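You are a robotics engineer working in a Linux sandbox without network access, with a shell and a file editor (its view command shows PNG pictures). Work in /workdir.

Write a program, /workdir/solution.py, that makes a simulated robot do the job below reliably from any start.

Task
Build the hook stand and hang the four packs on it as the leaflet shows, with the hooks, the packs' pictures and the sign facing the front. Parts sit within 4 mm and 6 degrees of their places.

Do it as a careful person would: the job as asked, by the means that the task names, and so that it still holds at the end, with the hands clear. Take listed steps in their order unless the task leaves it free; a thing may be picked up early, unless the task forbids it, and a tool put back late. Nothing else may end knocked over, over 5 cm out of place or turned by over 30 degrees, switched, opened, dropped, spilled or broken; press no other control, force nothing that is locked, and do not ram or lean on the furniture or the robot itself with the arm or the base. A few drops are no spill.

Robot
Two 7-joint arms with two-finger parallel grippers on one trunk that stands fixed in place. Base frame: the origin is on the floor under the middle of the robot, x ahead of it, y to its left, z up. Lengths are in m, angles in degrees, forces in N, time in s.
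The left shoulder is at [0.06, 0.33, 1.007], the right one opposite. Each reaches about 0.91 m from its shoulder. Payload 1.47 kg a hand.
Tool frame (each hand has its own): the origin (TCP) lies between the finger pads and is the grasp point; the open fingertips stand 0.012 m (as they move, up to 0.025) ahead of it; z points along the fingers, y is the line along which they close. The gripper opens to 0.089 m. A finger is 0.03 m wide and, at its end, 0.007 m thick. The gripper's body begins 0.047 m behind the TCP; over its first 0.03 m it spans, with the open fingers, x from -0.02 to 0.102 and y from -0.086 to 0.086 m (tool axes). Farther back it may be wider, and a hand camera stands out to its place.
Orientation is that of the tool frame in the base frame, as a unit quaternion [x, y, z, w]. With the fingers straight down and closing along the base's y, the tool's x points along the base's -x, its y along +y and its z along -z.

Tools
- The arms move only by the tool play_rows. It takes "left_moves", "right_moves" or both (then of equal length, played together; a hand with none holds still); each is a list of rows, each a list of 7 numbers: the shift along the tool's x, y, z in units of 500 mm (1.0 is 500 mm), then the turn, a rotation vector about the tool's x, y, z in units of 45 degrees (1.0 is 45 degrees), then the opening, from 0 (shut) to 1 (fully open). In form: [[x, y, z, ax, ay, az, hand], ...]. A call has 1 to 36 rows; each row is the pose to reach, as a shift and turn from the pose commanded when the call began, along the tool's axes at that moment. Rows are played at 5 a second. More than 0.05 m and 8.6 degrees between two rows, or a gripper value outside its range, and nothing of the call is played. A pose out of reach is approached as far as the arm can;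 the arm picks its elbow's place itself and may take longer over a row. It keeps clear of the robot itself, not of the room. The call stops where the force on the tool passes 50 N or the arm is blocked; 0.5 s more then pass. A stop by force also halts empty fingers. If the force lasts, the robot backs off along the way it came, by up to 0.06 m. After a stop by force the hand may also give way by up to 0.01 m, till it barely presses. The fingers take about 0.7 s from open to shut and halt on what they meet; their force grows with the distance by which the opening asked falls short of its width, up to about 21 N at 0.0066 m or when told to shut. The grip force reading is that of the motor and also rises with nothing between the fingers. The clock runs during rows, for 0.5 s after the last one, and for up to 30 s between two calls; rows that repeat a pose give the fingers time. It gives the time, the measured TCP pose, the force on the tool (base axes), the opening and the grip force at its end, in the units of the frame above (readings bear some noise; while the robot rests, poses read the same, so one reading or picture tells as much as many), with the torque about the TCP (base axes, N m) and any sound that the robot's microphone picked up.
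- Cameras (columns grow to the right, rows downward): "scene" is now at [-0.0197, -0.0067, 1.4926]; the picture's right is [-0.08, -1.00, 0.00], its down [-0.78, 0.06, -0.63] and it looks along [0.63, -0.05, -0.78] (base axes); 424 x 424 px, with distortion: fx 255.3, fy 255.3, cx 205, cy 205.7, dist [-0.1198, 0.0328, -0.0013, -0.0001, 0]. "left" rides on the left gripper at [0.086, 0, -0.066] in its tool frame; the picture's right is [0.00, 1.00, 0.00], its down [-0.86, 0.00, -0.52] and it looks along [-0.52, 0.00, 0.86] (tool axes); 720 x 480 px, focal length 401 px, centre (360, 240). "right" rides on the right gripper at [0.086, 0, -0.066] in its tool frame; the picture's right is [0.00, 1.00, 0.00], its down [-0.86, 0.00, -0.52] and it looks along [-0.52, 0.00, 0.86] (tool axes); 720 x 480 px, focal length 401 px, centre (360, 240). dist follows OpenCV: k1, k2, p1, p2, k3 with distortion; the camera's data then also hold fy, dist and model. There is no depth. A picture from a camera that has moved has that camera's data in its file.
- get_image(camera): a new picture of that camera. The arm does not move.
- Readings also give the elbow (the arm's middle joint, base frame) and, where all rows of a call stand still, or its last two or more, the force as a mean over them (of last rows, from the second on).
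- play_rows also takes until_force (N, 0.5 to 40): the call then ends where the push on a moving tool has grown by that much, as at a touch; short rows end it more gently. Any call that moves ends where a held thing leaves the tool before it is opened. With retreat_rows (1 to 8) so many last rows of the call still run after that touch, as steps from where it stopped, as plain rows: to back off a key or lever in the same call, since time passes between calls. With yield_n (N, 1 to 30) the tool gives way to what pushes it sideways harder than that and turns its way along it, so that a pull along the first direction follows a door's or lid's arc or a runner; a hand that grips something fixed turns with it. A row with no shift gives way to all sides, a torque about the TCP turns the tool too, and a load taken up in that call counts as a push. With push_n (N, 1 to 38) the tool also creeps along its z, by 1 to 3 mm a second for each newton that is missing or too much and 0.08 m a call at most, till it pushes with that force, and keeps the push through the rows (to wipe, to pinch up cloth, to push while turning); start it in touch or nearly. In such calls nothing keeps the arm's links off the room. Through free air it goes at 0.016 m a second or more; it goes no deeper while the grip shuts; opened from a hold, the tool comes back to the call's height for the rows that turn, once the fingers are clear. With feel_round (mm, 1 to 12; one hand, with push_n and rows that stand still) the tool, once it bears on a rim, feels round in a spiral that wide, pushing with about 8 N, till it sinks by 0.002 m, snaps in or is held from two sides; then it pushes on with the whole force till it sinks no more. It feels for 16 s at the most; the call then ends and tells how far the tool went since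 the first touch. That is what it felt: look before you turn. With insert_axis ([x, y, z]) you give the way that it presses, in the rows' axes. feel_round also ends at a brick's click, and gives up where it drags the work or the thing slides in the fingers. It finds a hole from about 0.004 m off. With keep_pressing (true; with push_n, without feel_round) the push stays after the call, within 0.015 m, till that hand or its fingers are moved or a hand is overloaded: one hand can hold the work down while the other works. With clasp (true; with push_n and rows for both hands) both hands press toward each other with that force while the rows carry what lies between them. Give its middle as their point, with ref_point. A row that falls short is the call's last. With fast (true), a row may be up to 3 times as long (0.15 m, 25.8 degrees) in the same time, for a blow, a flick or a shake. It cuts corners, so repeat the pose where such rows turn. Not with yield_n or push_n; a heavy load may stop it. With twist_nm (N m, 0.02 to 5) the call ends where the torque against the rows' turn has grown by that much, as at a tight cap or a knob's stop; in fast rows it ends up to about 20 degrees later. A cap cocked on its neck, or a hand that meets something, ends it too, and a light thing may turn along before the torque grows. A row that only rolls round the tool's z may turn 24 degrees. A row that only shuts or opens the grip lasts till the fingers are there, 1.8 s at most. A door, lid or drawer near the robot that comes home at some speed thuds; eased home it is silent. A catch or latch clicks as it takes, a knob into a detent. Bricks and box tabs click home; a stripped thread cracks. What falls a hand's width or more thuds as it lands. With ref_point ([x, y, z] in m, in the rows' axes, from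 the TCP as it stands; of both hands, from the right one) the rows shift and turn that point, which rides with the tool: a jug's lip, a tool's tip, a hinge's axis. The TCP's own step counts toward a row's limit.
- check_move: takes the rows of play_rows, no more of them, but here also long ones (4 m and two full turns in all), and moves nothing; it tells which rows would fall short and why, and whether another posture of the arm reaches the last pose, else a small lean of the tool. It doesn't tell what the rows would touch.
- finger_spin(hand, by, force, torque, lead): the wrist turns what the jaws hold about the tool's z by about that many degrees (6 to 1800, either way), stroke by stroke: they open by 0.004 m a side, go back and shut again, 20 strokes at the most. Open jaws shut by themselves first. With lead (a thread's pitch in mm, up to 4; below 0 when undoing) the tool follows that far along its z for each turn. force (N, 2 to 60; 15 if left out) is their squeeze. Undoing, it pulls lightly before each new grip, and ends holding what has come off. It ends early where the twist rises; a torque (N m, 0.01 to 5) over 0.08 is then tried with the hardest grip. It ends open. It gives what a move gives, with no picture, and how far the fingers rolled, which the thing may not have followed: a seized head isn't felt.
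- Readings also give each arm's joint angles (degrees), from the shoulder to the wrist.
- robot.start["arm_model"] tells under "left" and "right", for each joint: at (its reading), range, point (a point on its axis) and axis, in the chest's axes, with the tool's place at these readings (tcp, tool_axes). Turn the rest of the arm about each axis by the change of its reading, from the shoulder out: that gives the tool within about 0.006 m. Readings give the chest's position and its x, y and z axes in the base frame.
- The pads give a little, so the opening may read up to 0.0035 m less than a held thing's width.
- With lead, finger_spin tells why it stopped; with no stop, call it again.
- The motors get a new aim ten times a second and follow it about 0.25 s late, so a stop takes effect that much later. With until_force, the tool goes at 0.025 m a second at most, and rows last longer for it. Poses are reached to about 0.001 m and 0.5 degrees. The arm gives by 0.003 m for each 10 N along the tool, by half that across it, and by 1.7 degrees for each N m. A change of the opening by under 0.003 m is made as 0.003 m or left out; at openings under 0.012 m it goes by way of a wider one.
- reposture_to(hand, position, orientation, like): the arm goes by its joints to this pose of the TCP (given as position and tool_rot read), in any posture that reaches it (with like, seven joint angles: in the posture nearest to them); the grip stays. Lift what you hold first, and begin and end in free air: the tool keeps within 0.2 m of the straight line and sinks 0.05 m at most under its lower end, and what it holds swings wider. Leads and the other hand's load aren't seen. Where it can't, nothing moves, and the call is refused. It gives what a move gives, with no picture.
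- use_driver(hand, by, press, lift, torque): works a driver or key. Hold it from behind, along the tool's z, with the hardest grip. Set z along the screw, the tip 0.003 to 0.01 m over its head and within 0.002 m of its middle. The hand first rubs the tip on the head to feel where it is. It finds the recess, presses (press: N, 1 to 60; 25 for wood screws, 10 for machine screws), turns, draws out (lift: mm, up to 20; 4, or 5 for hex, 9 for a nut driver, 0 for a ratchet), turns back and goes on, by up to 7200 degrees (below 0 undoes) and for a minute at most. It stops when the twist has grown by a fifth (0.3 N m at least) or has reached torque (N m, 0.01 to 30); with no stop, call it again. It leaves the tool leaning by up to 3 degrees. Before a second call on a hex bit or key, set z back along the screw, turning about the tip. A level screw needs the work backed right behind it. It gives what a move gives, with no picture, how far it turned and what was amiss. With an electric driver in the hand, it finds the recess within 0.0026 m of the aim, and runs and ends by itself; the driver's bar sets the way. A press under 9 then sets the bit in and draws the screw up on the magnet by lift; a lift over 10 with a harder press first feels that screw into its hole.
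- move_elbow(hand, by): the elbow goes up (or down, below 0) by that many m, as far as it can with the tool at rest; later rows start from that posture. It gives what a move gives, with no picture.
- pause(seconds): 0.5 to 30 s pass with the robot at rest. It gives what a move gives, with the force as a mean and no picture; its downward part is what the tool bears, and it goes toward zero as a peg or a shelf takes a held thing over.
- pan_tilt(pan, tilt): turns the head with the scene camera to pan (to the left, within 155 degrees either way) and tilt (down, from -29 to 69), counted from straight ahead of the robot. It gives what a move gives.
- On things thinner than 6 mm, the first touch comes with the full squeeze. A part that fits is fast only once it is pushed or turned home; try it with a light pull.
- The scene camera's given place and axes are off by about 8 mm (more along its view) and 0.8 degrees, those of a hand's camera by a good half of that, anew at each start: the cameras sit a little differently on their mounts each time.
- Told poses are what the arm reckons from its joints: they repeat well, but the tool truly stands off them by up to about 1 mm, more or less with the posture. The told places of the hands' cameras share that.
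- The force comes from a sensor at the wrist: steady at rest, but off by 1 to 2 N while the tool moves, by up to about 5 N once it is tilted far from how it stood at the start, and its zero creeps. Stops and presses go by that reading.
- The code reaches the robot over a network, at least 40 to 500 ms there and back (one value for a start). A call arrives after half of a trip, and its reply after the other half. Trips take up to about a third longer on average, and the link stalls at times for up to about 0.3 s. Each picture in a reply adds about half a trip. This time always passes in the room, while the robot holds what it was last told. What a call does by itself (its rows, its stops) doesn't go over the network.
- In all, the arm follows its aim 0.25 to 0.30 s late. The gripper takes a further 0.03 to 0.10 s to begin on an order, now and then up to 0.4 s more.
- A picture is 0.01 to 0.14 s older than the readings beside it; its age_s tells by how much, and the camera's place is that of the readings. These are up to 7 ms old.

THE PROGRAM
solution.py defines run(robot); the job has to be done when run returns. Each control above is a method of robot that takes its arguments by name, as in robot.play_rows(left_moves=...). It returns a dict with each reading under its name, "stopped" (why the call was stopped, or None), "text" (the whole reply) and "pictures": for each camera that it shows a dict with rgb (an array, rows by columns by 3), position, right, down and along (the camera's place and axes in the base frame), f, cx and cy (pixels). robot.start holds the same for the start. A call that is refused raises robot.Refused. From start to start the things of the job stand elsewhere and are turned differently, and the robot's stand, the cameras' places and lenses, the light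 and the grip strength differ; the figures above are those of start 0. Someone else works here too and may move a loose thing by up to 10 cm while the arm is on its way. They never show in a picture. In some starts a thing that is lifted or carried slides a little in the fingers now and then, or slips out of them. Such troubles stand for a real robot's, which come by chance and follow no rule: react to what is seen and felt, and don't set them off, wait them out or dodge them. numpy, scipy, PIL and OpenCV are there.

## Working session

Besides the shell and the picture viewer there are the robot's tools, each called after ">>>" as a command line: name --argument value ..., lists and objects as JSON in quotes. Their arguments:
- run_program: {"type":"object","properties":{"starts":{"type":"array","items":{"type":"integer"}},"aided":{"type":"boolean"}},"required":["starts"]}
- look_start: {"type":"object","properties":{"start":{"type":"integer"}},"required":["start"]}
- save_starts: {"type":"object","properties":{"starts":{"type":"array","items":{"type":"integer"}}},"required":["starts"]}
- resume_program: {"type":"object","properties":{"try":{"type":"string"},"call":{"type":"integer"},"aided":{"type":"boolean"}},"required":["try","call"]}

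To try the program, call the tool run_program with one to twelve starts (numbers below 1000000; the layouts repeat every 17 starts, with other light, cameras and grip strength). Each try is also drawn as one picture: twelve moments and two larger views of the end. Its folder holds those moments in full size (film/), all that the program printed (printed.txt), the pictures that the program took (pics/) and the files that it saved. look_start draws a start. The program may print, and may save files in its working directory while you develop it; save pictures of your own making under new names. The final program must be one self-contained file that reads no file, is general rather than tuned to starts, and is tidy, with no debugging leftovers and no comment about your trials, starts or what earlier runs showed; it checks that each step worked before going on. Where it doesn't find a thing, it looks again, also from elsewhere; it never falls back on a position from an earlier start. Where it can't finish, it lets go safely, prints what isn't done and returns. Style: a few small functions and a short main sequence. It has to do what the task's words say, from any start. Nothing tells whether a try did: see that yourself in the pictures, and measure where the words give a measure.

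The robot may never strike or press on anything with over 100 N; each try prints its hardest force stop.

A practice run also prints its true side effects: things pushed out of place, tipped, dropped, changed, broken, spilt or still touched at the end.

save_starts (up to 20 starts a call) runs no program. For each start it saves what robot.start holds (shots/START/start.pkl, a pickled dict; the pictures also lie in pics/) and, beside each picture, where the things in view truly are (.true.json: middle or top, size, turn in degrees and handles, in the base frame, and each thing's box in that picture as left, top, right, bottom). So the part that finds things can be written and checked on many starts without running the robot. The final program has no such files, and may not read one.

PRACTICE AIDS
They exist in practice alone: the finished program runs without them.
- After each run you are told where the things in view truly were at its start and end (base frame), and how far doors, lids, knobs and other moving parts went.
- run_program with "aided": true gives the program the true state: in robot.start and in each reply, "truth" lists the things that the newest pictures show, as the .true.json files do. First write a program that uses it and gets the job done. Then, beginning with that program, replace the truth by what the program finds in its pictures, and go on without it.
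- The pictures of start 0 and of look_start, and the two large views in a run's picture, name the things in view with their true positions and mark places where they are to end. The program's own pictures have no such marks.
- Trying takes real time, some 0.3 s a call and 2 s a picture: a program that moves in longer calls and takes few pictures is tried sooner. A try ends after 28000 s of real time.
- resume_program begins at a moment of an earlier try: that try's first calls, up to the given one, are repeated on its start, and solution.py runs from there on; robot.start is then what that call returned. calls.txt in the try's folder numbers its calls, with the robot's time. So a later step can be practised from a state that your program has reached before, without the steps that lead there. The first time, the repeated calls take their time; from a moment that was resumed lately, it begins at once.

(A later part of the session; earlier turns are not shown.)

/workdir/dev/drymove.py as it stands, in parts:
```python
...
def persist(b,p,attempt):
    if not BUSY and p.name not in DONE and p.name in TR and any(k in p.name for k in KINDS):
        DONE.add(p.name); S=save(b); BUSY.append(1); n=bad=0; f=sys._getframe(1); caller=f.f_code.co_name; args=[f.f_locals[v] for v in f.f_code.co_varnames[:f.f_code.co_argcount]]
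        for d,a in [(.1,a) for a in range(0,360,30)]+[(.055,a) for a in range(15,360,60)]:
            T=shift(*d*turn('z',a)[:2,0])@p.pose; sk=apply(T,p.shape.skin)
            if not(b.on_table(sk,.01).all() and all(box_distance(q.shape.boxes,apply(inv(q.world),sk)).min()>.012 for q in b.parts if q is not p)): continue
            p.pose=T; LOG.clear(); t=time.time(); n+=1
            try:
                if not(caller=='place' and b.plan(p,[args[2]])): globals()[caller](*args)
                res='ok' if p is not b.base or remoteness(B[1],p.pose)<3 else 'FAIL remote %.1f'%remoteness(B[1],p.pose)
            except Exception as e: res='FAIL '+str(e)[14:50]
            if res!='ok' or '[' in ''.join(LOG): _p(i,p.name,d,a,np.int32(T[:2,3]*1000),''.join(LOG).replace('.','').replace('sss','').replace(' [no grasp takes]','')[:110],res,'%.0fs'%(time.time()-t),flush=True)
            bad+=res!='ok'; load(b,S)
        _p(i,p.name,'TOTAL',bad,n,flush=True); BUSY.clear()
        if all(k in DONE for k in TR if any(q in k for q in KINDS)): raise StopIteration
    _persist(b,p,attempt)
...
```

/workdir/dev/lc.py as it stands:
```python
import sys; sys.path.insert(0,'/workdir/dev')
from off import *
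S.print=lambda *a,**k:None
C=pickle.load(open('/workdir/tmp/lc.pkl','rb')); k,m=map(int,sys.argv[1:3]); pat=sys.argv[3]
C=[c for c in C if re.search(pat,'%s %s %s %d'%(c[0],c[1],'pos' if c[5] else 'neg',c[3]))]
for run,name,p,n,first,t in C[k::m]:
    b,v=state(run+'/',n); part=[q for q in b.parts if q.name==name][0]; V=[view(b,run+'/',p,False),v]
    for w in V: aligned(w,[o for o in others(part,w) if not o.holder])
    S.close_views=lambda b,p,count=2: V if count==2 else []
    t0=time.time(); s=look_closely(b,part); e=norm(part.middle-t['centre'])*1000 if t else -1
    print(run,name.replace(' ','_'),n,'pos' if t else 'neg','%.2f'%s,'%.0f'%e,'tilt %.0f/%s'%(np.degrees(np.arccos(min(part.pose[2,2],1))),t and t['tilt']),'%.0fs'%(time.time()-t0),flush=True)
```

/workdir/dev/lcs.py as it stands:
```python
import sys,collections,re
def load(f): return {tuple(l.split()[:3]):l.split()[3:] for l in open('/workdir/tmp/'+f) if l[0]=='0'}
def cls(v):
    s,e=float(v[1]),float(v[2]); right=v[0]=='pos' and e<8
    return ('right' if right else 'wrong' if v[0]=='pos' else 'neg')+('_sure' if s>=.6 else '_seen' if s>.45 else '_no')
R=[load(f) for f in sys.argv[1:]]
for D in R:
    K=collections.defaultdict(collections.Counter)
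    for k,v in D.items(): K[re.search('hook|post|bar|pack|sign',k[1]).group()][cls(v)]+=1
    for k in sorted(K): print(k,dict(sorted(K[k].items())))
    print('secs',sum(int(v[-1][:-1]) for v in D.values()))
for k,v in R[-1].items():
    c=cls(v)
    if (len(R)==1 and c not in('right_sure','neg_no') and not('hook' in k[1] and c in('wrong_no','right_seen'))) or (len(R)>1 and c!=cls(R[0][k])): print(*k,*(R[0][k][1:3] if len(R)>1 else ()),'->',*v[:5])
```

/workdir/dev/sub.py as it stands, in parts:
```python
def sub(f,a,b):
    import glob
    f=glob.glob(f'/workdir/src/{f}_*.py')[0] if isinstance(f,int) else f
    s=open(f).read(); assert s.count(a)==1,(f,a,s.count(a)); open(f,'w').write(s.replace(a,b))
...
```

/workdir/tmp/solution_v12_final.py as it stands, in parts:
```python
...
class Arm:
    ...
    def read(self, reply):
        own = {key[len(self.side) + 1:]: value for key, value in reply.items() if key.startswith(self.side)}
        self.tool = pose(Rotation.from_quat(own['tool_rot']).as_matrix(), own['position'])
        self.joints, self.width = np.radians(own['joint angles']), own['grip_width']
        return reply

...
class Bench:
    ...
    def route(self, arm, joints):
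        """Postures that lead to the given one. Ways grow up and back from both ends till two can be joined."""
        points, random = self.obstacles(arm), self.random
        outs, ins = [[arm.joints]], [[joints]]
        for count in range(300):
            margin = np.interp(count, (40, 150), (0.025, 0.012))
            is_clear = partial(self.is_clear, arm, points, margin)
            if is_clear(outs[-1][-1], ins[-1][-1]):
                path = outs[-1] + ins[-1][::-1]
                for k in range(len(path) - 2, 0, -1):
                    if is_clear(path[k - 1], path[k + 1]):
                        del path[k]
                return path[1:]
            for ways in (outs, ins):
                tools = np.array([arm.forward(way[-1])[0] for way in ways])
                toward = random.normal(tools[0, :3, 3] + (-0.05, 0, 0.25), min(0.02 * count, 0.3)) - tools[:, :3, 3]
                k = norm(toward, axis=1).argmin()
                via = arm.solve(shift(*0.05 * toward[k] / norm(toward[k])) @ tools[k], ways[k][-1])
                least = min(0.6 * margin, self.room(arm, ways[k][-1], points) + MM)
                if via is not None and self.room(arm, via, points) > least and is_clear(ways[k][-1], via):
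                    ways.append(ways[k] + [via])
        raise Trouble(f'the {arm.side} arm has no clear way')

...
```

```bash
cd /workdir && cat dev/dry.sh dev/mkdev.sh dev/mk.sh; cat dev/dry.py; sh dev/mkdev.sh; (OMP_NUM_THREADS=1 timeout 3000 python3 dev/drymove.py bar 9 7 8 10 11 12 13 14 15 16 > tmp/mv_bar.txt 2>&1 &) ; (OMP_NUM_THREADS=1 timeout 5000 python3 dev/drymove.py sign 0 1 2 3 4 5 6 7 8 9 10 11 12 13 14 15 16 > tmp/mv_sign.txt 2>&1 &); sleep 5
```

```text
cd /workdir; rm -f tmp/a.png tmp/dd*; echo "$@" | tr ' ' '\n' | OMP_NUM_THREADS=1 xargs -P2 -I{} sh -c 'python3 dev/dry.py {} > tmp/dd{} 2>&1'
for i in "$@"; do cat tmp/dd$i; done
python3 -c "
import cv2,sys,numpy as np
T=[cv2.imread(f'tmp/dry{i}.png') for i in sys.argv[1:]]; w=2 if len(T)<5 else 3
while len(T)%w: T.append(T[0]*0)
cv2.imwrite('tmp/a.png',np.vstack([np.hstack(T[i:i+w]) for i in range(0,len(T),w)]))" "$@"
cd /workdir && cat src/[1-9]*.py dev/wrap.py > tmp/devmod/solution.py
cd /workdir && cat src/[1-9]*.py dev/wrap.py > solution.py && python3 -c "import solution"
import pickle,sys,time,glob,os
exec(''.join(open(f).read() for f in sorted(glob.glob(os.environ.get('SRC','/workdir/src')+'/[1-9]*.py'))))
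np.set_printoptions(suppress=True,precision=0,linewidth=200)
N={'base':'stand base','board':'parts board','cross bar':'cross bar','sign':'offer sign','red pack':'hair tie pack','green pack':'dental floss pack','yellow pack':'plaster pack','purple pack':'lip balm pack','leaflet':'leaflet'}
def truth(i):
    if i<9:
        T={t['name']:t for r in pickle.load(open(f'/workdir/runs/007_start{i}/survey.pkl','rb')) for t in r['truth']}
    else:
        d=[d for d in sorted(glob.glob(f'/workdir/runs/*_start{i}')) if glob.glob(d+'/v0*.pkl')][0]
        T={t['name']:t for f in sorted(glob.glob(d+'/v*.pkl'))[:10] for t in pickle.load(open(f,'rb'))['truth']}
    return {k:shift(*T[v]['centre'][:2],TABLE)@turn('z',T[v]['yaw']) for k,v in N.items()}
class R: Refused=ValueError
LOG=[]
def swing(s,q): s.joints=q; s.tool=s.aim=s.forward(q)[0]; LOG.append('.')
Arm.swing=swing
def play(goals,**o):
    for a,g in goals.items():
        q=a.solve(g[-1],a.joints)
        if q is None: LOG.append('UNREACH')
        else: a.joints=q
        a.tool=a.aim=g[-1]; a.width=max(a.opening,W[0])
    return True
W=[0]
Arm.look=lambda s,p:type('V',(),dict(camera=s.tool@s.mount,parts=p))
Arm.weigh=lambda s:0; check_perch=lambda *a:False; aligned=lambda v,k:v
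confirm=refit=track=locate=lambda *a,**k:True; fit=lambda *a:0; search=lambda *a,**k:1; six=terr=lambda *a:''
_reach=reach_for
def reach_for(b,a,p,g):
    W[0]=g.width; T=p.world@g.entry; LOG.append(' %s:%s%.0f'%(p.name.split()[0][:4],a.side[0],np.degrees(np.arccos(min(-T[2,2],1))))+('@%.0f'%(g.tool[0,3]*1000) if p.shape in(BAR,SIGN) else '')); _reach(b,a,p,g)
_sv=side_view
def side_view(*a):
    r=_sv(*a); LOG.append('s' if r else 'NOSIDE'); return r
_pt=plan_towing
def plan_towing(b):
    l,t=_pt(b); LOG.append(' TOW%.1f'%remoteness(outer_reaches(b),b.base.pose)); return l,t
_route=Bench.route
def route(b,a,q):
    try: return _route(b,a,q)
    except Trouble:
        P=b.obstacles(a); _p('NOWAY',np.degrees(a.joints),np.degrees(q),a.tool[:3,3]*1000,a.forward(q)[0][:3,3]*1000,[round(b.room(a,j,P)*1000) for j in (a.joints,q)]); raise
Bench.route=route
def survey(b):
    B[:]=[b]
    for p in b.parts: p.pose=TR.get(p.name)
    for p,T in zip(b.posts+b.hooks,[shift(x,.06,.012) for x in(.045,-.045)]+[shift(x,-.015,.05)@turn('x',2) for x in(.072,.024,-.024,-.072)]): p.pose,p.support=T,b.board
    B.append(outer_reaches(b))
read_leaflet=lambda b:[b.packs[k] for k in(0,2,1,3)]
B=[]; _p=print
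def print(*a):
    if 'rying' in a[0] and os.environ.get('STOP','1')=='1': raise ValueError(a[0])
    if 'TOWED' not in a[0]: _p(*a)
def draw(b,i):
    im=np.full((300,560,3),235,'u1'); L=b.leaflet.pose[:3,3]; px=lambda P:np.int32(np.c_[280-(P[:,1]-L[1])*400,290-(P[:,0]-.3)*400])
    cv2.polylines(im,[px(np.array([(L[0]-.61,L[1]-.7),(L[0]-.61,L[1]+.7)])),px(np.array([(L[0],L[1]-.31),(L[0]-.12,L[1]-.31),(L[0]-.12,L[1]+.31),(L[0],L[1]+.31)]))],False,(0,0,0))
    for a in b.arms: cv2.circle(im,tuple(map(int,px(a.points[:1])[0])),int(.68*400),(200,200,200))
    C=dict(base=(160,130,0),board=(70,130,200),cross=(0,0,0),sign=(0,180,255),red=(0,0,255),green=(0,160,0),yellow=(0,220,220),purple=(200,0,140),post=(90,90,90),hook=(90,90,90))
    for p in b.parts[:-1]:
        c=C[p.name.split()[0]]
        for u in px(apply(p.world,p.shape.skin)): cv2.circle(im,tuple(map(int,u)),1,c,-1)
    for p in [p for p in b.parts[:-1] if p.name in TR]: cv2.polylines(im,[cv2.convexHull(px(apply(TR[p.name],p.shape.skin)))],True,C[p.name.split()[0]])
    cv2.putText(im,str(i),(5,20),0,.7,(0,0,0),2); cv2.imwrite(f'/workdir/tmp/dry{i}.png',im)
if __name__=='__main__':
  for i in map(int,sys.argv[1:]):
    r=R(); r.start=pickle.load(open(f'/workdir/shots/{i}/start.pkl','rb')); TR=truth(i); t=time.time(); LOG.clear()
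    try: run(r)
    except Exception as e: LOG.append(' FAIL '+repr(e))
    _p(i,''.join(LOG),'%.0fs'%(time.time()-t),'remote %.3f'%remoteness(B[1],B[0].base.pose),flush=True)
    draw(B[0],i)
```

```bash
cd /workdir && sleep 560; cat tmp/mv_bar.txt tmp/mv_sign.txt
```

```text
9 cross bar 0.1 0 [874 110]  RAKE0 RAKE0 RAKE0 RAKE0 RAKE0 RAKE0 RAKE0 RAKE0 RAKE0 RAKE0 RAKE0 RAKE0 RAKE0 FAIL could not be put in its place 212s
9 cross bar 0.1 30 [860 160]  RAKE0 RAKE0 RAKE0 RAKE0 RAKE0 RAKE0 RAKE0 RAKE0 RAKE0 RAKE0 RAKE0 RAKE0 RAKE0 FAIL could not be put in its place 258s
9 cross bar 0.1 60 [824 196]  RAKE0 RAKE162 cros:l8@-105 ok 54s
0 sign TOTAL 0 8
1 sign TOTAL 0 9
2 sign TOTAL 0 5
3 sign TOTAL 0 3
4 sign TOTAL 0 3
5 sign TOTAL 0 5
6 sign TOTAL 0 8
7 sign TOTAL 0 4
8 sign TOTAL 0 8
9 sign TOTAL 0 6
10 sign TOTAL 0 12
11 sign TOTAL 0 9
12 sign TOTAL 0 3
13 sign TOTAL 0 4
```

```bash
cd /workdir && sleep 300; cat tmp/mv_bar.txt | cut -c1-150; tail -n 4 tmp/mv_sign.txt; (OMP_NUM_THREADS=1 timeout 5000 python3 dev/drymove.py pack 0 1 2 3 4 5 6 7 8 9 10 11 12 13 14 15 16 > tmp/mv_pack.txt 2>&1 &)
```

```text
9 cross bar 0.1 0 [874 110]  RAKE0 RAKE0 RAKE0 RAKE0 RAKE0 RAKE0 RAKE0 RAKE0 RAKE0 RAKE0 RAKE0 RAKE0 RAKE0 FAIL could not be put in its place 212s
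9 cross bar 0.1 30 [860 160]  RAKE0 RAKE0 RAKE0 RAKE0 RAKE0 RAKE0 RAKE0 RAKE0 RAKE0 RAKE0 RAKE0 RAKE0 RAKE0 FAIL could not be put in its place 258s
9 cross bar 0.1 60 [824 196]  RAKE0 RAKE162 cros:l8@-105 ok 54s
NOWAY [21. 42. -0. 83. -6. 45. 28.] [ 22.  -1.  -0. 112.  10.  66. -71.] [ 695. -103.  821.] [ 500. -118. 1014.] [10, 9]
NOWAY [21. 42. -0. 83. -6. 45. 28.] [-42. -29.   0. 122.   0.  87. -42.] [ 695. -103.  821.] [ 300. -550. 1100.] [10, 50]
NOWAY [21. 42. -0. 83. -6. 45. 28.] [-42. -29.   0. 122.   0.  87. -42.] [ 695. -103.  821.] [ 300. -550. 1100.] [10, 50]
NOWAY [21. 42. -0. 83. -6. 45. 28.] [-42. -29.   0. 122.   0.  87. -42.] [ 695. -103.  821.] [ 300. -550. 1100.] [10, 50]
NOWAY [21. 42. -0. 83. -6. 45. 28.] [-42. -29.   0. 122.   0.  87. -42.] [ 695. -103.  821.] [ 300. -550. 1100.] [10, 50]
NOWAY [21. 42. -0. 83. -6. 45. 28.] [-42. -29.   0. 122.   0.  87. -42.] [ 695. -103.  821.] [ 300. -550. 1100.] [10, 50]
NOWAY [21. 42. -0. 83. -6. 45. 28.] [-42. -29.   0. 122.   0.  87. -42.] [ 695. -103.  821.] [ 300. -550. 1100.] [10, 50]
NOWAY [21. 42. -0. 83. -6. 45. 28.] [-42. -29.   0. 122.   0.  87. -42.] [ 695. -103.  821.] [ 300. -550. 1100.] [10, 50]
9 cross bar 0.1 300 [824  23]  RAKE112 RAKE42 RAKE0 RAKE0 RAKE72 RAKE162 cros:r10@-108 [the right arm ] [the right arm ] [the right arm ] [t FAIL coul
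13 sign TOTAL 0 4
14 sign TOTAL 0 5
15 sign TOTAL 0 5
16 sign TOTAL 0 4
```

```bash
cd /workdir && cat dev/sub.py; cat > tmp/e.py <<'E'
exec(open('dev/sub.py').read())
sub(4,"margin = np.interp(count, (40, 150), (0.025, 0.012))","margin = np.interp(count, (40, 150, 250), (0.025, 0.012, 0.007))")
E
python3 tmp/e.py
sed -i 's/for d,a in \[(.1,a) for a in range(0,360,30)\]+\[(.055,a) for a in range(15,360,60)\]:/for d,a in eval(os.environ.get("MOVES","[(.1,a) for a in range(0,360,30)]+[(.055,a) for a in range(15,360,60)]")):/' dev/drymove.py
MOVES="[(.1,300),(.0674,74.5)]" OMP_NUM_THREADS=1 timeout 550 python3 dev/drymove.py bar 9 | cut -c1-200; cat tmp/mv_bar.txt | tail -n +13 | cut -c1-150; cat tmp/mv_pack.txt
```

```text
def sub(f,a,b):
    import glob
    f=glob.glob(f'/workdir/src/{f}_*.py')[0] if isinstance(f,int) else f
    s=open(f).read(); assert s.count(a)==1,(f,a,s.count(a)); open(f,'w').write(s.replace(a,b))
def swap(n,a,b,new):
    import glob
    f=glob.glob(f'/workdir/src/{n}_*.py')[0] if isinstance(n,int) else n
    s=open(f).read(); i=s.index(a); j=s.index(b,i) if b else len(s); open(f,'w').write(s[:i]+new+s[j:])
NOWAY [21. 42. -0. 83. -6. 45. 28.] [ 22.  -1.  -0. 112.  10.  66. -71.] [ 695. -103.  821.] [ 500. -118. 1014.] [10, 9]
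NOWAY [21. 42. -0. 83. -6. 45. 28.] [-42. -29.   0. 122.   0.  87. -42.] [ 695. -103.  821.] [ 300. -550. 1100.] [10, 50]
9 cross bar 0.1 300 [824  23]  RAKE112 RAKE42 RAKE0 RAKE0 RAKE72 RAKE162 cros:r10@-108 [the right arm ] [the right arm ] cros:r0@-0 ok 270s
9 cross bar 0.0674 74.5 [792 174]  RAKE112 RAKE162 cros:l0@-66 ok 77s
9 cross bar TOTAL 0 2
9 cross bar 0.1 330 [860  59]  RAKE0 RAKE0 RAKE0 RAKE0 RAKE0 RAKE0 RAKE0 RAKE0 RAKE0 RAKE0 RAKE0 RAKE0 RAKE0 FAIL could not be put in its place 350s
0 yellow pack TOTAL 0 13
0 green pack TOTAL 0 15
```

```bash
cd /workdir && cat dev/wrap.py; cat dev/res.sh; cat tmp/inject.txt; cat dev/inject.py; sh dev/mk.sh
```

```text
# ======== dev logging
import pickle, sys, time, traceback
np.set_printoptions(suppress=True, linewidth=200, precision=1)
T0 = time.time(); LIMIT = [2100]; TRUTH = []; NCALL = [0]; B = []
_N = dict(base='stand base', board='parts board', cross='cross bar', sign='offer sign', red='hair tie pack', green='dental floss pack', yellow='plaster pack', purple='lip balm pack', leaflet='leaflet', post='stand post', hook='display hook')
def terr(p):
    c = [t for t in TRUTH if t['name'] == _N.get(p.name.split()[0])]
    if not c or p.pose is None: return ''
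    t = min(c, key=lambda t: norm(p.middle - t['centre'])); W = p.world; n = 360 / len(p.shape.twins)
    return 'err %s yaw %.1f tilt %.1f/%s' % ((p.middle - t['centre']) * 1000, (np.degrees(np.arctan2(W[1, 0], W[0, 0])) - t['yaw'] + n / 2) % n - n / 2, np.degrees(np.arccos(min(W[2, 2], 1))), t['tilt'])
def six(T): return '%s%s' % (T[:3, 3] * 1000, np.degrees(rotvec(T)))
def overlay(v, parts, s=2):
    im = cv2.resize(np.uint8(v.image)[..., ::-1], None, fx=s, fy=s, interpolation=cv2.INTER_CUBIC)
    for p in parts:
        if p.pose is None: continue
        for u in v.pixels(v.model_edges(p, v.parts)[0]): cv2.circle(im, tuple(int(round(a)) for a in (u + .5) * s - .5), 1, (0, 255, 0), -1)
    return im[::-1, ::-1]
class Spy:
    def __init__(s, robot): s.r = robot; s.start = dict(robot.start); s.start['pictures'] = dict(s.start.get('pictures') or {}); [s.start['pictures'].update(robot.get_image(camera=c)['pictures']) for c in ('left', 'right') if c not in s.start['pictures']]; s.Refused = robot.Refused; s.pending = None
    def flush(s):
        if s.pending:
            v, n = s.pending; s.pending = None
            cv2.imwrite(f'ov{n:03d}.jpg', overlay(v, v.parts))
    def __getattr__(s, name):
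        def call(**kw):
            s.flush()
            if time.time() - T0 > LIMIT[0]: raise TimeoutError
            try: r = getattr(s.r, name)(**kw)
            except s.Refused as e: print('  REFUSED', name, e); raise
            NCALL[0] += 1
            if name == 'get_image': TRUTH[:] = r.get('truth', []); s.picture = r
            if name in ('play_rows', 'reposture_to'):
                side = kw.get('hand') or ('left' if 'left_moves' in kw else 'right')
                opt = {k: v for k, v in kw.items() if k in ('until_force', 'push_n', 'feel_round', 'yield_n')}
                if r['stopped'] or opt or r.get('sound') or r.get('sounds'):
                    print(f'  #{NCALL[0]} {name} {side} {opt} f', np.array(r[side + '_wrist_force']), 'w %.1f' % (r[side + '_grip_width'] * 1000), 'T', np.array(r[side + '_ft_torque']) * 100, (r['stopped'] or '')[:90], {k: v for k, v in r.items() if k not in s.start and k != 'truth' and 'allow' not in k and 'stopped' not in k} or '')
            return r
        return call
_look = Arm.look
def look(self, parts):
    v = _look(self, parts); v.n = NCALL[0]; self.robot.pending = v, v.n
    pickle.dump(dict(side=self.side, picture=self.robot.picture['pictures'][self.side], truth=list(TRUTH), width=self.width, mount=self.mount, told_mount=self.told_mount, grey=getattr(self, 'grey', None),
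                     parts=[(p.name, p.pose, p.holder and p.holder.side, p.support and p.support.name) for p in parts]), open(f'v{v.n:03d}.pkl', 'wb'))
    return v
Arm.look = look
_init = Bench.__init__
def init(self, robot): _init(self, robot); B.append(self)
Bench.__init__ = init
_reach = reach_for
def reach_for(bench, arm, part, g):
    T = part.world @ g.entry
    print(f'#{NCALL[0]} PLAN', part.name, arm.side, 'w %.0f' % (g.width * 1000), 'at', g.tool[:3, 3] * 1000, 'tilt %.0f' % np.degrees(np.arcsin(T[2, 0])), 'cam', g.tool[:3, 0], 'cost %.1f' % g.cost, 'cpu %.0f' % time.process_time())
    return _reach(bench, arm, part, g)
_refit = refit
def refit(p, views, *a, **k):
    o = p.world; ok = _refit(p, views, *a, **k)
    if not views: print('  NOVIEW', p.name); return ok
    print(f'  v{views[-1].n} fit', p.name + '*' * bool(p.holder), 'moved', six(inv(o) @ p.world), 'agree %.2f' % agreement(p, views), terr(p), '' if ok else 'UNSEEN')
    return ok
_track = track
def track(p, views, d):
    o = p.world; ok = _track(p, views, d)
    print(f'  v{views[-1].n} track', p.name + '*' * (views[0].arm is not p.holder), 'moved', six(inv(o) @ p.world), 'agree %.2f' % agreement(p, views), terr(p), '' if ok else 'UNSEEN', six(views[0].mount) if views[0].arm is not p.holder else '')
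    return ok
_side_view = side_view
def side_view(*a):
    r = _side_view(*a)
    if not r: print('  NOSIDE')
    return r
_locate = locate
def locate(b, p):
    o = p.world; print(f'#{NCALL[0]} LOCATE', p.name); _locate(b, p); print(f'  #{NCALL[0]} located, moved', six(inv(o) @ p.world), terr(p))
_best_fit = best_fit
def best_fit(p, views, slack, starts, share=0):
    r = _best_fit(p, views, slack, starts, share)
    if share and NCALL[0] > 32: print(f'  v{views[-1].n} best', p.name, len(views), '%.2f' % r, p.middle * 1000, terr(p), 'cpu %.0f' % time.process_time())
    return r
_plan_towing = plan_towing
def plan_towing(b):
    legs, things = _plan_towing(b)
    print('TOW %.2f' % remoteness(outer_reaches(b), b.base.pose), [(x, *np.rint(way[-1][:2, 3] * 1000).tolist(), round(np.degrees(np.arctan2(way[-1][1, 0], way[-1][0, 0])))) for x, way in legs], [p.name for p in things])
    return legs, things
_misfit = Part.misfit
def misfit(self, where):
    r = _misfit(self, where)
    if r[0] < .035 and sys._getframe(1).f_code.co_name != '<genexpr>': print('  misfit', self.name, '%.1f %.1fdeg' % (r[0] * 1000, r[1]), (inv(where) @ self.world)[:3, 3] * 1000)
    return r
Part.misfit = misfit
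def report(robot):
    robot.pan_tilt(pan=0, tilt=45); T = robot.get_image(camera='scene').get('truth')
    if not T: return
    get = lambda n: [t for t in T if t['name'] == n]
    b = get('stand base')[0]; posts = get('stand post'); Bp = shift(*b['centre'][:2], TABLE) @ turn('z', b['yaw'])
    if len(posts) == 2:
        d = np.subtract(posts[0]['centre'], posts[1]['centre']); d *= np.sign(d @ Bp[:3, 0])
        if abs(norm(d) - .27) < .005: Bp = shift(*b['centre'][:2], TABLE) @ heading(d)
    want = [('stand post', (x, 30, 109), 90) for x in (-135, 135)] + [('cross bar', (0, 30, 181), 180)] + [('display hook', (x, -.5, 180.5), 360) for x in SEATS] + [(_N[c], (x, -8, 136), 360) for c, x in zip(('red', 'green', 'yellow', 'purple'), SEATS)] + [('offer sign', (0, 30, 219), 360)]
    out = []; good = True
    for n, w, m in want:
        if not get(n): out.append(n + ' ?'); good = False; continue
        t = min(get(n), key=lambda t: norm(apply(inv(Bp), np.array(t['centre'])) * 1000 - w)); e = apply(inv(Bp), np.array(t['centre'])) * 1000 - w; y = (t['yaw'] - b['yaw'] + m / 2) % m - m / 2
        good &= norm(e) < 4 and np.hypot(y, t['tilt']) < 6
        out.append('%s %.0f,%.0f,%.0f/%.0f/%d' % (n.split()[-1], *e + 0., y, t['tilt']))
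    print('RESULT', 'OK' if good else 'BAD', ' '.join(out).replace('-0', '0'))
def restore(bench, run, n):
    import glob
    A = {a.side: a for a in bench.arms}; P = {p.name: p for p in bench.parts}
    for f in sorted(glob.glob(f'/workdir/runs/{run}/v*.pkl'), key=lambda f: int(f.split('/v')[-1][:-4])):
        if int(f.split('/v')[-1][:-4]) > n: break
        D = pickle.load(open(f, 'rb')); a = A[D['side']]; a.mount, a.told_mount = D['mount'], D['told_mount']
        if D['grey'] is not None: a.grey = D['grey']
        elif f.endswith('v010.pkl'): a.grey = np.median(np.float32(D['picture']['rgb'])[:300], axis=(0, 1))
    for f in sorted(glob.glob(f'/workdir/runs/{run}/v*.pkl'), key=lambda f: int(f.split('/v')[-1][:-4]))[9:]:
        E = pickle.load(open(f, 'rb')); A[E['side']].mount, A[E['side']].grey = E['mount'], E['grey']
    for name, T, h, s in D['parts']:
        P[name].pose, P[name].holder, P[name].support = T, A.get(h), P.get(s)
    for a in bench.arms:
        a.opening = a.width
        for p in bench.load(a):
            p.grasp = min(p.shape.grasps, key=lambda g: norm(g.tool @ p.pose - np.eye(4))); a.opening = max(0, p.grasp.width - p.shape.squeeze)
    NCALL[0] = n + 1
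_run = run
def run(robot):
    spy = Spy(robot); t = time.time()
    try: _run(spy)
    except Exception: print(traceback.format_exc())
    spy.flush(); report(robot)
    print('END calls', NCALL[0], 'real %.0f cpu %.0f' % (time.time() - t, time.process_time())); print(' ' * 3000)
cd /workdir; for d in runs/$1*; do echo "== $d"; grep -h 'rying\|RESULT\|^END\|Trouble\|Error\|REFUSED\|not done\|Not done' $d/printed.txt | grep -v raise | cut -c1-250; done
sign


# ======== drop injection
DROPPED = set(); RNG = np.random.default_rng(int(time.time())); KINDS = open('/workdir/tmp/inject.txt').read().split()
def go(self, arm, goal):
    joints = arm.solve(goal)
    if joints is None: raise Trouble(f'the {arm.side} arm does not reach')
    if arm.is_at(goal): return
    way = self.route(arm, joints)
    for p in self.load(arm):
        if p.name not in DROPPED and any(k.replace('_', ' ') in p.name for k in KINDS):
            DROPPED.add(p.name); Q = [arm.joints] + way; L = np.cumsum([0] + [abs(b - a) @ LEVERS for a, b in zip(Q, Q[1:])]); u = RNG.random(); s = u * L[-1]
            for q, l in zip(way, L[1:]):
                if l < s: arm.swing(q)
            arm.swing(np.array([np.interp(s, L, c) for c in np.array(Q).T]))
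            o = arm.opening; arm.grip(arm.width + .005); arm.robot.pause(seconds=1); arm.grip(o)
            print('DROP', p.name, '%.2f' % u, p.middle * 1000)
            raise Trouble('injected drop')
    for q in way: arm.swing(q)
Bench.go = go
_place = place
def place(b, p, seat):
    if any(s in FAILED for s in seat.supports): return
    try: _place(b, p, seat); print('PLACED', p.name)
    except (Trouble, Lost) as t:
        print('FAILED', p.name, t); FAILED.append(p)
        if p.holder or p.shape in (POST, BAR): raise
        if isinstance(t, Lost): p.settle(shift(0.5, 0, 0))
FAILED = []; LIMIT[0] = 5000
```

>>> run_program --starts '[139,143,145,68,69,70]' --aided true

```text
start 139: the program ran to its end; ended at 858 s after 513 calls; force stops 0; side effects: none; picture: runs/056_start139/film.png
truly, at the start (base frame, m): stand base middle [0.671, -0.057, 0.765], turned 94.0 degrees; stand post middle [0.832, 0.27, 0.853], turned -111.0 degrees; stand post middle [0.8, 0.186, 0.853], turned -111.0 degrees; cross bar middle [0.565, 0.0, 0.753], turned -90.0 degrees; display hook middle [0.744, 0.333, 0.78], turned -111.0 degrees; display hook middle [0.727, 0.288, 0.78], turned -111.0 degrees; display hook middle [0.71, 0.243, 0.78], turned -111.0 degrees; display hook middle [0.693, 0.199, 0.78], turned -111.0 degrees; hair tie pack middle [0.491, -0.237, 0.788], turned 62.0 degrees; dental floss pack middle [0.759, -0.309, 0.788], turned -100.0 degrees; plaster pack middle [0.558, -0.195, 0.788], turned -110.0 degrees; lip balm pack middle [0.762, -0.399, 0.788], turned -113.0 degrees; offer sign middle [0.484, -0.023, 0.769], turned 81.0 degrees
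truly, at the end (base frame, m): stand base middle [0.527, -0.029, 0.765], turned 88.0 degrees; stand post middle [0.492, -0.163, 0.849], turned -92.0 degrees; stand post middle [0.503, 0.107, 0.849], turned -92.0 degrees; cross bar middle [0.499, -0.028, 0.921], turned -92.0 degrees; display hook middle [0.533, 0.069, 0.919], turned 88.0 degrees; display hook middle [0.53, 0.003, 0.919], turned 88.0 degrees; display hook middle [0.528, -0.063, 0.919], turned 88.0 degrees; display hook middle [0.525, -0.128, 0.919], turned 88.0 degrees; hair tie pack middle [0.532, -0.128, 0.874], turned 87.0 degrees; dental floss pack middle [0.533, -0.063, 0.874], turned 88.0 degrees; plaster pack middle [0.536, 0.003, 0.874], turned 88.0 degrees; lip balm pack middle [0.537, 0.069, 0.874], turned 88.0 degrees; offer sign middle [0.5, -0.027, 0.959], turned 88.0 degrees

start 143: the program ran to its end; ended at 879 s after 499 calls; force stops 0; side effects: none; picture: runs/056_start143/film.png
truly, at the start (base frame, m): stand base middle [0.673, -0.027, 0.765], turned -145.0 degrees; stand post middle [0.649, 0.325, 0.853], turned -117.0 degrees; stand post middle [0.607, 0.245, 0.853], turned -117.0 degrees; cross bar middle [0.46, -0.124, 0.753], turned -96.0 degrees; display hook middle [0.568, 0.398, 0.78], turned -117.0 degrees; display hook middle [0.546, 0.355, 0.78], turned -117.0 degrees; display hook middle [0.524, 0.313, 0.78], turned -117.0 degrees; display hook middle [0.502, 0.27, 0.78], turned -117.0 degrees; hair tie pack middle [0.531, -0.414, 0.788], turned -143.0 degrees; dental floss pack middle [0.626, -0.219, 0.788], turned -63.0 degrees; plaster pack middle [0.449, -0.35, 0.788], turned -136.0 degrees; lip balm pack middle [0.716, -0.31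, 0.788], turned -93.0 degrees; offer sign middle [0.387, -0.09, 0.769], turned -82.0 degrees; parts board middle [0.575, 0.313, 0.765], turned -117.0 degrees
truly, at the end (base frame, m): stand base middle [0.508, -0.013, 0.765], turned -100.0 degrees; stand post middle [0.56, 0.115, 0.849], turned -100.0 degrees; stand post middle [0.514, -0.151, 0.849], turned -100.0 degrees; cross bar middle [0.536, -0.018, 0.921], turned -100.0 degrees; display hook middle [0.489, -0.109, 0.919], turned -100.0 degrees; display hook middle [0.501, -0.044, 0.919], turned -100.0 degrees; display hook middle [0.511, 0.019, 0.919], turned -100.0 degrees; display hook middle [0.523, 0.085, 0.919], turned -100.0 degrees; hair tie pack middle [0.517, 0.085, 0.875], turned -100.0 degrees; dental floss pack middle [0.506, 0.02, 0.875], turned -100.0 degrees; plaster pack middle [0.493, -0.044, 0.875], turned -100.0 degrees; lip balm pack middle [0.484, -0.109, 0.875], turned -100.0 degrees; offer sign middle [0.535, -0.018, 0.959], turned -100.0 degrees

start 145: the program ran to its end; ended at 780 s after 423 calls; force stops 0; side effects: none; picture: runs/056_start145/film.png
truly, at the start (base frame, m): stand base middle [0.533, -0.011, 0.765], turned 89.0 degrees; stand post middle [0.562, 0.37, 0.853], turned -109.0 degrees; stand post middle [0.533, 0.284, 0.853], turned -109.0 degrees; cross bar middle [0.774, 0.11, 0.753], turned -66.0 degrees; display hook middle [0.47, 0.429, 0.78], turned -109.0 degrees; display hook middle [0.455, 0.384, 0.78], turned -109.0 degrees; display hook middle [0.44, 0.338, 0.78], turned -109.0 degrees; display hook middle [0.424, 0.293, 0.78], turned -109.0 degrees; hair tie pack middle [0.589, -0.242, 0.788], turned 57.0 degrees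; dental floss pack middle [0.674, -0.252, 0.788], turned -48.0 degrees; plaster pack middle [0.42, -0.134, 0.788], turned -21.0 degrees; lip balm pack middle [0.684, -0.191, 0.788], turned -99.0 degrees; offer sign middle [0.366, 0.058, 0.769], turned -88.0 degrees; parts board middle [0.49, 0.346, 0.765], turned -109.0 degrees
truly, at the end (base frame, m): stand base middle [0.533, -0.011, 0.765], turned 89.0 degrees; stand post middle [0.501, -0.146, 0.849], turned -91.0 degrees; stand post middle [0.506, 0.124, 0.849], turned -91.0 degrees; cross bar middle [0.504, -0.011, 0.921], turned -91.0 degrees; display hook middle [0.537, 0.088, 0.919], turned 89.0 degrees; display hook middle [0.535, 0.023, 0.919], turned 89.0 degrees; display hook middle [0.534, -0.043, 0.919], turned 89.0 degrees; display hook middle [0.533, -0.11, 0.919], turned 89.0 degrees; hair tie pack middle [0.539, -0.111, 0.874], turned 89.0 degrees; dental floss pack middle [0.54, -0.043, 0.874], turned 89.0 degrees; plaster pack middle [0.541, 0.023, 0.874], turned 89.0 degrees; lip balm pack middle [0.543, 0.089, 0.874], turned 89.0 degrees; offer sign middle [0.506, -0.011, 0.959], turned 89.0 degrees; parts board middle [0.49, 0.346, 0.765], turned -109.0 degrees

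start 68: the program ran to its end; ended at 1038 s after 591 calls; force stops 0; side effects: none; picture: runs/056_start68/film.png
truly, at the start (base frame, m): stand base middle [0.814, -0.133, 0.765], turned 122.0 degrees; stand post middle [0.625, 0.32, 0.853], turned -61.0 degrees; stand post middle [0.668, 0.241, 0.853], turned -61.0 degrees; cross bar middle [0.615, -0.059, 0.753], turned 80.0 degrees; display hook middle [0.519, 0.294, 0.78], turned -61.0 degrees; display hook middle [0.542, 0.251, 0.78], turned -61.0 degrees; display hook middle [0.565, 0.209, 0.78], turned -61.0 degrees; display hook middle [0.588, 0.167, 0.78], turned -61.0 degrees; hair tie pack middle [0.586, -0.497, 0.788], turned -73.0 degrees; dental floss pack middle [0.639, -0.285, 0.788], turned 177.0 degrees; plaster pack middle [0.553, -0.254, 0.788], turned -78.0 degrees; lip balm pack middle [0.663, -0.476, 0.788], turned -167.0 degrees; offer sign middle [0.503, -0.126, 0.769], turned 89.0 degrees; parts board middle [0.594, 0.252, 0.765], turned -61.0 degrees
truly, at the end (base frame, m): stand base middle [0.542, -0.08, 0.765], turned 81.0 degrees; stand post middle [0.493, -0.209, 0.849], turned -99.0 degrees; stand post middle [0.534, 0.058, 0.849], turned -99.0 degrees; cross bar middle [0.514, -0.075, 0.921], turned 81.0 degrees; display hook middle [0.56, 0.018, 0.919], turned 81.0 degrees; display hook middle [0.549, -0.047, 0.919], turned 81.0 degrees; display hook middle [0.539, -0.113, 0.919], turned 81.0 degrees; display hook middle [0.529, -0.178, 0.919], turned 81.0 degrees; hair tie pack middle [0.537, -0.179, 0.874], turned 81.0 degrees; dental floss pack middle [0.547, -0.115, 0.874], turned 81.0 degrees; plaster pack middle [0.557, -0.049, 0.874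], turned 81.0 degrees; lip balm pack middle [0.567, 0.017, 0.874], turned 81.0 degrees; offer sign middle [0.515, -0.075, 0.959], turned 81.0 degrees

start 69: the program ran to its end; ended at 733 s after 453 calls; force stops 0; side effects: none; picture: runs/056_start69/film.png
truly, at the start (base frame, m): stand base middle [0.672, 0.102, 0.765], turned -67.0 degrees; stand post middle [0.629, 0.533, 0.853], turned -68.0 degrees; stand post middle [0.663, 0.45, 0.853], turned -68.0 degrees; cross bar middle [0.516, 0.104, 0.753], turned -94.0 degrees; display hook middle [0.522, 0.519, 0.78], turned -68.0 degrees; display hook middle [0.54, 0.474, 0.78], turned -68.0 degrees; display hook middle [0.558, 0.43, 0.78], turned -68.0 degrees; display hook middle [0.576, 0.385, 0.78], turned -68.0 degrees; hair tie pack middle [0.527, -0.164, 0.788], turned -85.0 degrees; dental floss pack middle [0.744, -0.161, 0.788], turned -128.0 degrees; plaster pack middle [0.627, -0.137, 0.788], turned 34.0 degrees; lip balm pack middle [0.644, -0.292, 0.788], turned -47.0 degrees; offer sign middle [0.457, 0.033, 0.769], turned 91.0 degrees
truly, at the end (base frame, m): stand base middle [0.621, 0.15, 0.765], turned -54.0 degrees; stand post middle [0.565, 0.276, 0.849], turned -54.0 degrees; stand post middle [0.724, 0.059, 0.849], turned -54.0 degrees; cross bar middle [0.644, 0.167, 0.921], turned -54.0 degrees; display hook middle [0.677, 0.07, 0.919], turned -54.0 degrees; display hook middle [0.639, 0.123, 0.919], turned -54.0 degrees; display hook middle [0.6, 0.176, 0.919], turned -54.0 degrees; display hook middle [0.561, 0.229, 0.919], turned -54.0 degrees; hair tie pack middle [0.555, 0.224, 0.874], turned -54.0 degrees; dental floss pack middle [0.596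, 0.173, 0.874], turned -54.0 degrees; plaster pack middle [0.634, 0.119, 0.874], turned -53.0 degrees; lip balm pack middle [0.673, 0.066, 0.874], turned -54.0 degrees; offer sign middle [0.643, 0.167, 0.959], turned -54.0 degrees

start 70: the program ran to its end; ended at 726 s after 477 calls; force stops 0; side effects: none; picture: runs/056_start70/film.png
truly, at the start (base frame, m): stand base middle [0.665, 0.017, 0.765], turned -106.0 degrees; stand post middle [0.748, 0.406, 0.853], turned -66.0 degrees; stand post middle [0.785, 0.324, 0.853], turned -66.0 degrees; cross bar middle [0.523, -0.024, 0.753], turned 91.0 degrees; display hook middle [0.641, 0.387, 0.78], turned -66.0 degrees; display hook middle [0.66, 0.344, 0.78], turned -66.0 degrees; display hook middle [0.68, 0.3, 0.78], turned -66.0 degrees; display hook middle [0.7, 0.256, 0.78], turned -66.0 degrees; hair tie pack middle [0.493, -0.312, 0.788], turned -42.0 degrees; dental floss pack middle [0.776, -0.227, 0.788], turned -76.0 degrees; plaster pack middle [0.543, -0.207, 0.788], turned -134.0 degrees; lip balm pack middle [0.622, -0.29, 0.788], turned -68.0 degrees; offer sign middle [0.446, 0.048, 0.769], turned 80.0 degrees
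truly, at the end (base frame, m): stand base middle [0.585, 0.013, 0.765], turned -106.0 degrees; stand post middle [0.651, 0.134, 0.849], turned -107.0 degrees; stand post middle [0.575, -0.125, 0.849], turned -107.0 degrees; cross bar middle [0.612, 0.005, 0.921], turned 73.0 degrees; display hook middle [0.555, -0.08, 0.919], turned -107.0 degrees; display hook middle [0.574, -0.018, 0.919], turned -107.0 degrees; display hook middle [0.593, 0.046, 0.919], turned -107.0 degrees; display hook middle [0.611, 0.109, 0.919], turned -107.0 degrees; hair tie pack middle [0.605, 0.11, 0.874], turned -107.0 degrees; dental floss pack middle [0.586, 0.047, 0.874], turned -107.0 degrees; plaster pack middle [0.567, -0.017, 0.874], turned -106.0 degrees; lip balm pack middle [0.549, -0.079, 0.874], turned -106.0 degrees; offer sign middle [0.612, 0.006, 0.959], turned -107.0 degrees
```

```bash
cd /workdir && sh dev/res.sh 056; cat tmp/mv_bar.txt | tail -n +14 | cut -c1-150; grep -v 'TOTAL 0' tmp/mv_pack.txt | cut -c1-160; tail -n 1 tmp/mv_pack.txt
```

```text
== runs/056_start139
RESULT OK post 0,0,0/0/1 post 0,0,0/0/0 bar 0,-2,0/0/2 hook 0,-2,-1/0/4 hook -1,-2,-1/0/4 hook -1,-1,-1/0/4 hook -1,-2,-1/0/4 pack 0,-1,-2/-1/1 pack -1,1,-2/0/1 pack -1,0,-2/0/1 pack -1,2,-2/0/1 sign 1,-3,0/0/2
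END calls 511 real 776 cpu 99
== runs/056_start143
RESULT OK post 0,-1,0/0/0 post 0,-1,0/0/1 bar 0,-2,0/0/2 hook 0,-1,-1/0/4 hook 1,-2,-1/0/4 hook -1,-1,-1/0/4 hook -1,-2,-1/0/4 pack 1,0,-1/0/1 pack 1,0,-1/0/1 pack 0,-1,-1/0/2 pack 0,1,-1/0/1 sign 0,-3,0/0/2
END calls 497 real 761 cpu 83
== runs/056_start145
RESULT OK post -1,-1,0/0/1 post -1,-1,0/0/1 bar -1,-1,0/0/3 hook 0,-1,-1/0/5 hook 1,-1,-1/0/5 hook 1,-1,-1/0/5 hook 0,-2,-1/0/5 pack -1,0,-2/0/0 pack 1,0,-2/0/0 pack 1,1,-2/0/0 pack 1,0,-2/0/0 sign 0,-3,0/0/3
END calls 421 real 696 cpu 80
== runs/056_start68
Trying again: the stand is not where it was.
RESULT OK post 0,-1,0/0/1 post 0,-1,0/0/1 bar 1,-2,0/0/2 hook 0,-2,-1/0/4 hook 0,-2,-1/0/4 hook 1,-1,-1/0/4 hook 1,-2,-1/0/4 pack 0,-2,-2/0/1 pack -1,-2,-2/0/1 pack 0,-2,-2/0/1 pack 1,-2,-2/0/1 sign 1,-3,0/0/2
END calls 589 real 905 cpu 111
== runs/056_start69
RESULT OK post 0,-1,0/0/0 post -1,-1,0/0/0 bar 0,-1,0/0/1 hook 0,-1,-1/0/4 hook 0,-1,-1/0/4 hook -1,-1,-1/0/4 hook -1,-2,-1/0/4 pack 0,-2,-2/0/1 pack 0,1,-2/0/1 pack 0,0,-2/1/1 pack -1,0,-2/0/1 sign -1,-2,0/0/1
END calls 451 real 678 cpu 74
== runs/056_start70
RESULT OK post 0,-1,0/-1/0 post 0,-1,0/-1/1 bar 0,-2,0/-1/2 hook 0,-2,-1/-1/4 hook -1,-1,-1/-1/4 hook 0,-1,-1/-1/4 hook -1,-2,-1/-1/4 pack 0,0,-2/-1/2 pack 0,-1,-2/-1/1 pack 1,-1,-2/0/1 pack -1,-1,-2/0/2 sign -1,-2,0/-1/2
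END calls 475 real 687 cpu 87
9 cross bar 0.055 15 [827 124]  RAKE162 RAKE42 RAKE112 cros:l8@-105 ok 118s
9 cross bar 0.055 75 [788 163]  RAKE112 cros:l10@-3 ok 23s
9 cross bar 0.055 315 [812  71]  RAKE162 RAKE112 RAKE162 cros:l10@-3 ok 167s
9 cross bar TOTAL 4 18
7 cross bar TOTAL 0 10
8 cross bar TOTAL 0 7
10 cross bar TOTAL 0 8
11 cross bar TOTAL 0 4
12 cross bar TOTAL 0 5
13 cross bar TOTAL 0 10
14 cross bar TOTAL 0 7
15 cross bar TOTAL 0 8
16 cross bar TOTAL 0 5
2 green pack 0.1 0 [ 876 -227]  RAKE0 RAKE0 RAKE0 RAKE0 RAKE0 RAKE0 RAKE0 RAKE0 RAKE0 RAKE0 RAKE0 RAKE0 RAKE0 FAIL  could not be put in its place 239s
2 green pack 0.1 30 [ 862 -177]  RAKE0 RAKE0 RAKE0 RAKE0 RAKE0 RAKE0 RAKE0 RAKE0 RAKE0 RAKE0 RAKE0 RAKE0 RAKE0 FAIL  could not be put in its place 250s
2 green pack TOTAL 2 18
3 red pack TOTAL 0 7
```

```bash
cd /workdir && pkill -f drymove.py; cat dev/lc.sh; grep -n -B3 -A12 'Trying again' runs/056_start68/printed.txt | cut -c1-170; grep -c . runs/056_start69/calls.txt; grep "until_force.: 4\|until_force=4" runs/056_start69/calls.txt | head -5 | cut -c1-250
```

```text
cd /workdir; sh dev/mkdev.sh; for k in 0 1; do OMP_NUM_THREADS=1 python3 dev/lc.py $k 2 "$2" > tmp/$1.$k 2>&1 & done; wait; cat tmp/$1.0 tmp/$1.1 | sort > tmp/$1
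120-  v277 fit post 1 moved [-0.  0.  0.][-0.  0.  0.] agree 0.00 err [ 41.1 267.9   0.4] yaw 0.3 tilt 0.1/0 UNSEEN
121-  v277 fit post 2 moved [0. 0. 0.][-0.  0.  0.] agree 0.00 err [0.4 1.4 0.4] yaw -0.1 tilt 0.2/0 UNSEEN
122-  #281 play_rows right {'until_force': 10} f [ 0.1 -0.4 -1.3] w 8.0 T [6. 1. 1.]  {'left_mean force': [0.39, 0.38, 0.0], 'right_mean force': [0.07, -0.3, -1.14]}
123:Trying again: the stand is not where it was.
124-#283 LOCATE base
125-  v291 best base 2 0.87 [543.  -79.6 765.4] err [1.  0.4 0.4] yaw 0.2 tilt 0.1/0 cpu 83
126-  v291 fit post 1 moved [-0.  -0.5 -0.4][-0.2  0.1 -0.3] agree 0.77 err [ 0.9  0.4 -0.3] yaw 0.1 tilt 0.1/0 
127-  v291 fit post 2 moved [ 1.1 -1.1 -0.2][ 0.1 -0.2 -0.4] agree 0.79 err [ 0.6  0.4 -0.2] yaw -0.5 tilt 0.2/0 
128-  #291 located, moved [-0.2 -1.4 -0.4][-0.  -0.   0.1] err [1.  0.4 0.4] yaw 0.2 tilt 0.1/0
129-  v295 fit post 1 moved [0. 0. 0.][-0. -0.  0.] agree 0.00 err [ 0.9  0.4 -0.3] yaw 0.1 tilt 0.1/0 UNSEEN
130-  v295 fit post 2 moved [ 0. -0.  0.][0. 0. 0.] agree 0.00 err [ 0.6  0.4 -0.2] yaw -0.5 tilt 0.2/0 UNSEEN
131-  v298 track cross bar* moved [ 1.  -0.1  1.3][-0.   0.2 -0. ] agree 0.87 err [1.1 0.3 0.9] yaw 0.1 tilt 0.1/0  [ 0.3  1.3 -0.1][-0.  -0.  -0.1]
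132-  #299 play_rows right {'until_force': 8} f [-0.1  0.  -1.1] w 8.0 T [ 2. -3. -1.]  
133-  v301 fit post 1 moved [0. 0. 0.][ 0. -0.  0.] agree 0.00 err [ 0.9  0.4 -0.3] yaw 0.1 tilt 0.1/0 UNSEEN
134-  v301 fit post 2 moved [0. 0. 0.][0. 0. 0.] agree 0.00 err [ 0.6  0.4 -0.2] yaw -0.5 tilt 0.2/0 UNSEEN
135-  v303 track cross bar* moved [-0.1  0.1 -0.6][0. 0. 0.] agree 0.85 err [0.9 1.1 0.5] yaw 0.2 tilt 0.1/0  [0.3 0.3 0.1][-0.1 -0.  -0.1]
453
```

```bash
cd /workdir && sh dev/mkdev.sh; (sh dev/lc.sh lcF 'post|bar|sign' > tmp/lcF.log 2>&1 &) ; sleep 570; cat tmp/lcF.log | tail -n 5; ls tmp | grep lc; pgrep -fa lc.py | head
```

```text
lc.pkl
lcA
lcA.0
lcA.1
lcB
lcB.0
lcB.1
lcBh
lcC
lcC.0
lcC.1
lcD
lcD.0
lcD.1
lcE
lcE.0
lcE.1
lcF
lcF.0
lcF.1
lcF.log
```

```bash
cd /workdir && python3 dev/lcs.py lcD lcF | cut -c1-200 | tail -n 30; sed -n 100,104p runs/056_start69/calls.txt | cut -c1-200; (OMP_NUM_THREADS=1 timeout 9000 python3 dev/drymove.py base 0 1 2 3 4 5 6 7 8 9 10 11 12 13 14 15 16 > tmp/mv_base.txt 2>&1 &)
```

```text
bar {'right_no': 1, 'right_seen': 3, 'right_sure': 19, 'wrong_no': 1}
hook {'neg_no': 37, 'neg_seen': 1, 'neg_sure': 1, 'right_seen': 4, 'right_sure': 68, 'wrong_no': 5, 'wrong_seen': 2}
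pack {'neg_no': 6, 'neg_sure': 6, 'right_seen': 1, 'right_sure': 13, 'wrong_no': 3}
post {'neg_no': 26, 'neg_seen': 1, 'neg_sure': 1, 'right_no': 1, 'right_seen': 4, 'right_sure': 13, 'wrong_no': 7}
sign {'neg_no': 6, 'neg_sure': 1, 'right_sure': 7}
secs 664
bar {'right_no': 1, 'right_seen': 3, 'right_sure': 19, 'wrong_no': 1}
post {'neg_no': 26, 'neg_seen': 1, 'neg_sure': 1, 'right_no': 1, 'right_seen': 4, 'right_sure': 13, 'wrong_no': 7}
sign {'neg_no': 6, 'neg_sure': 1, 'right_sure': 7}
secs 364
100 204.7 s get_image
101 207.8 s play_rows
102 209.3 s play_rows
103 210.5 s pause
104 210.7 s get_image
```

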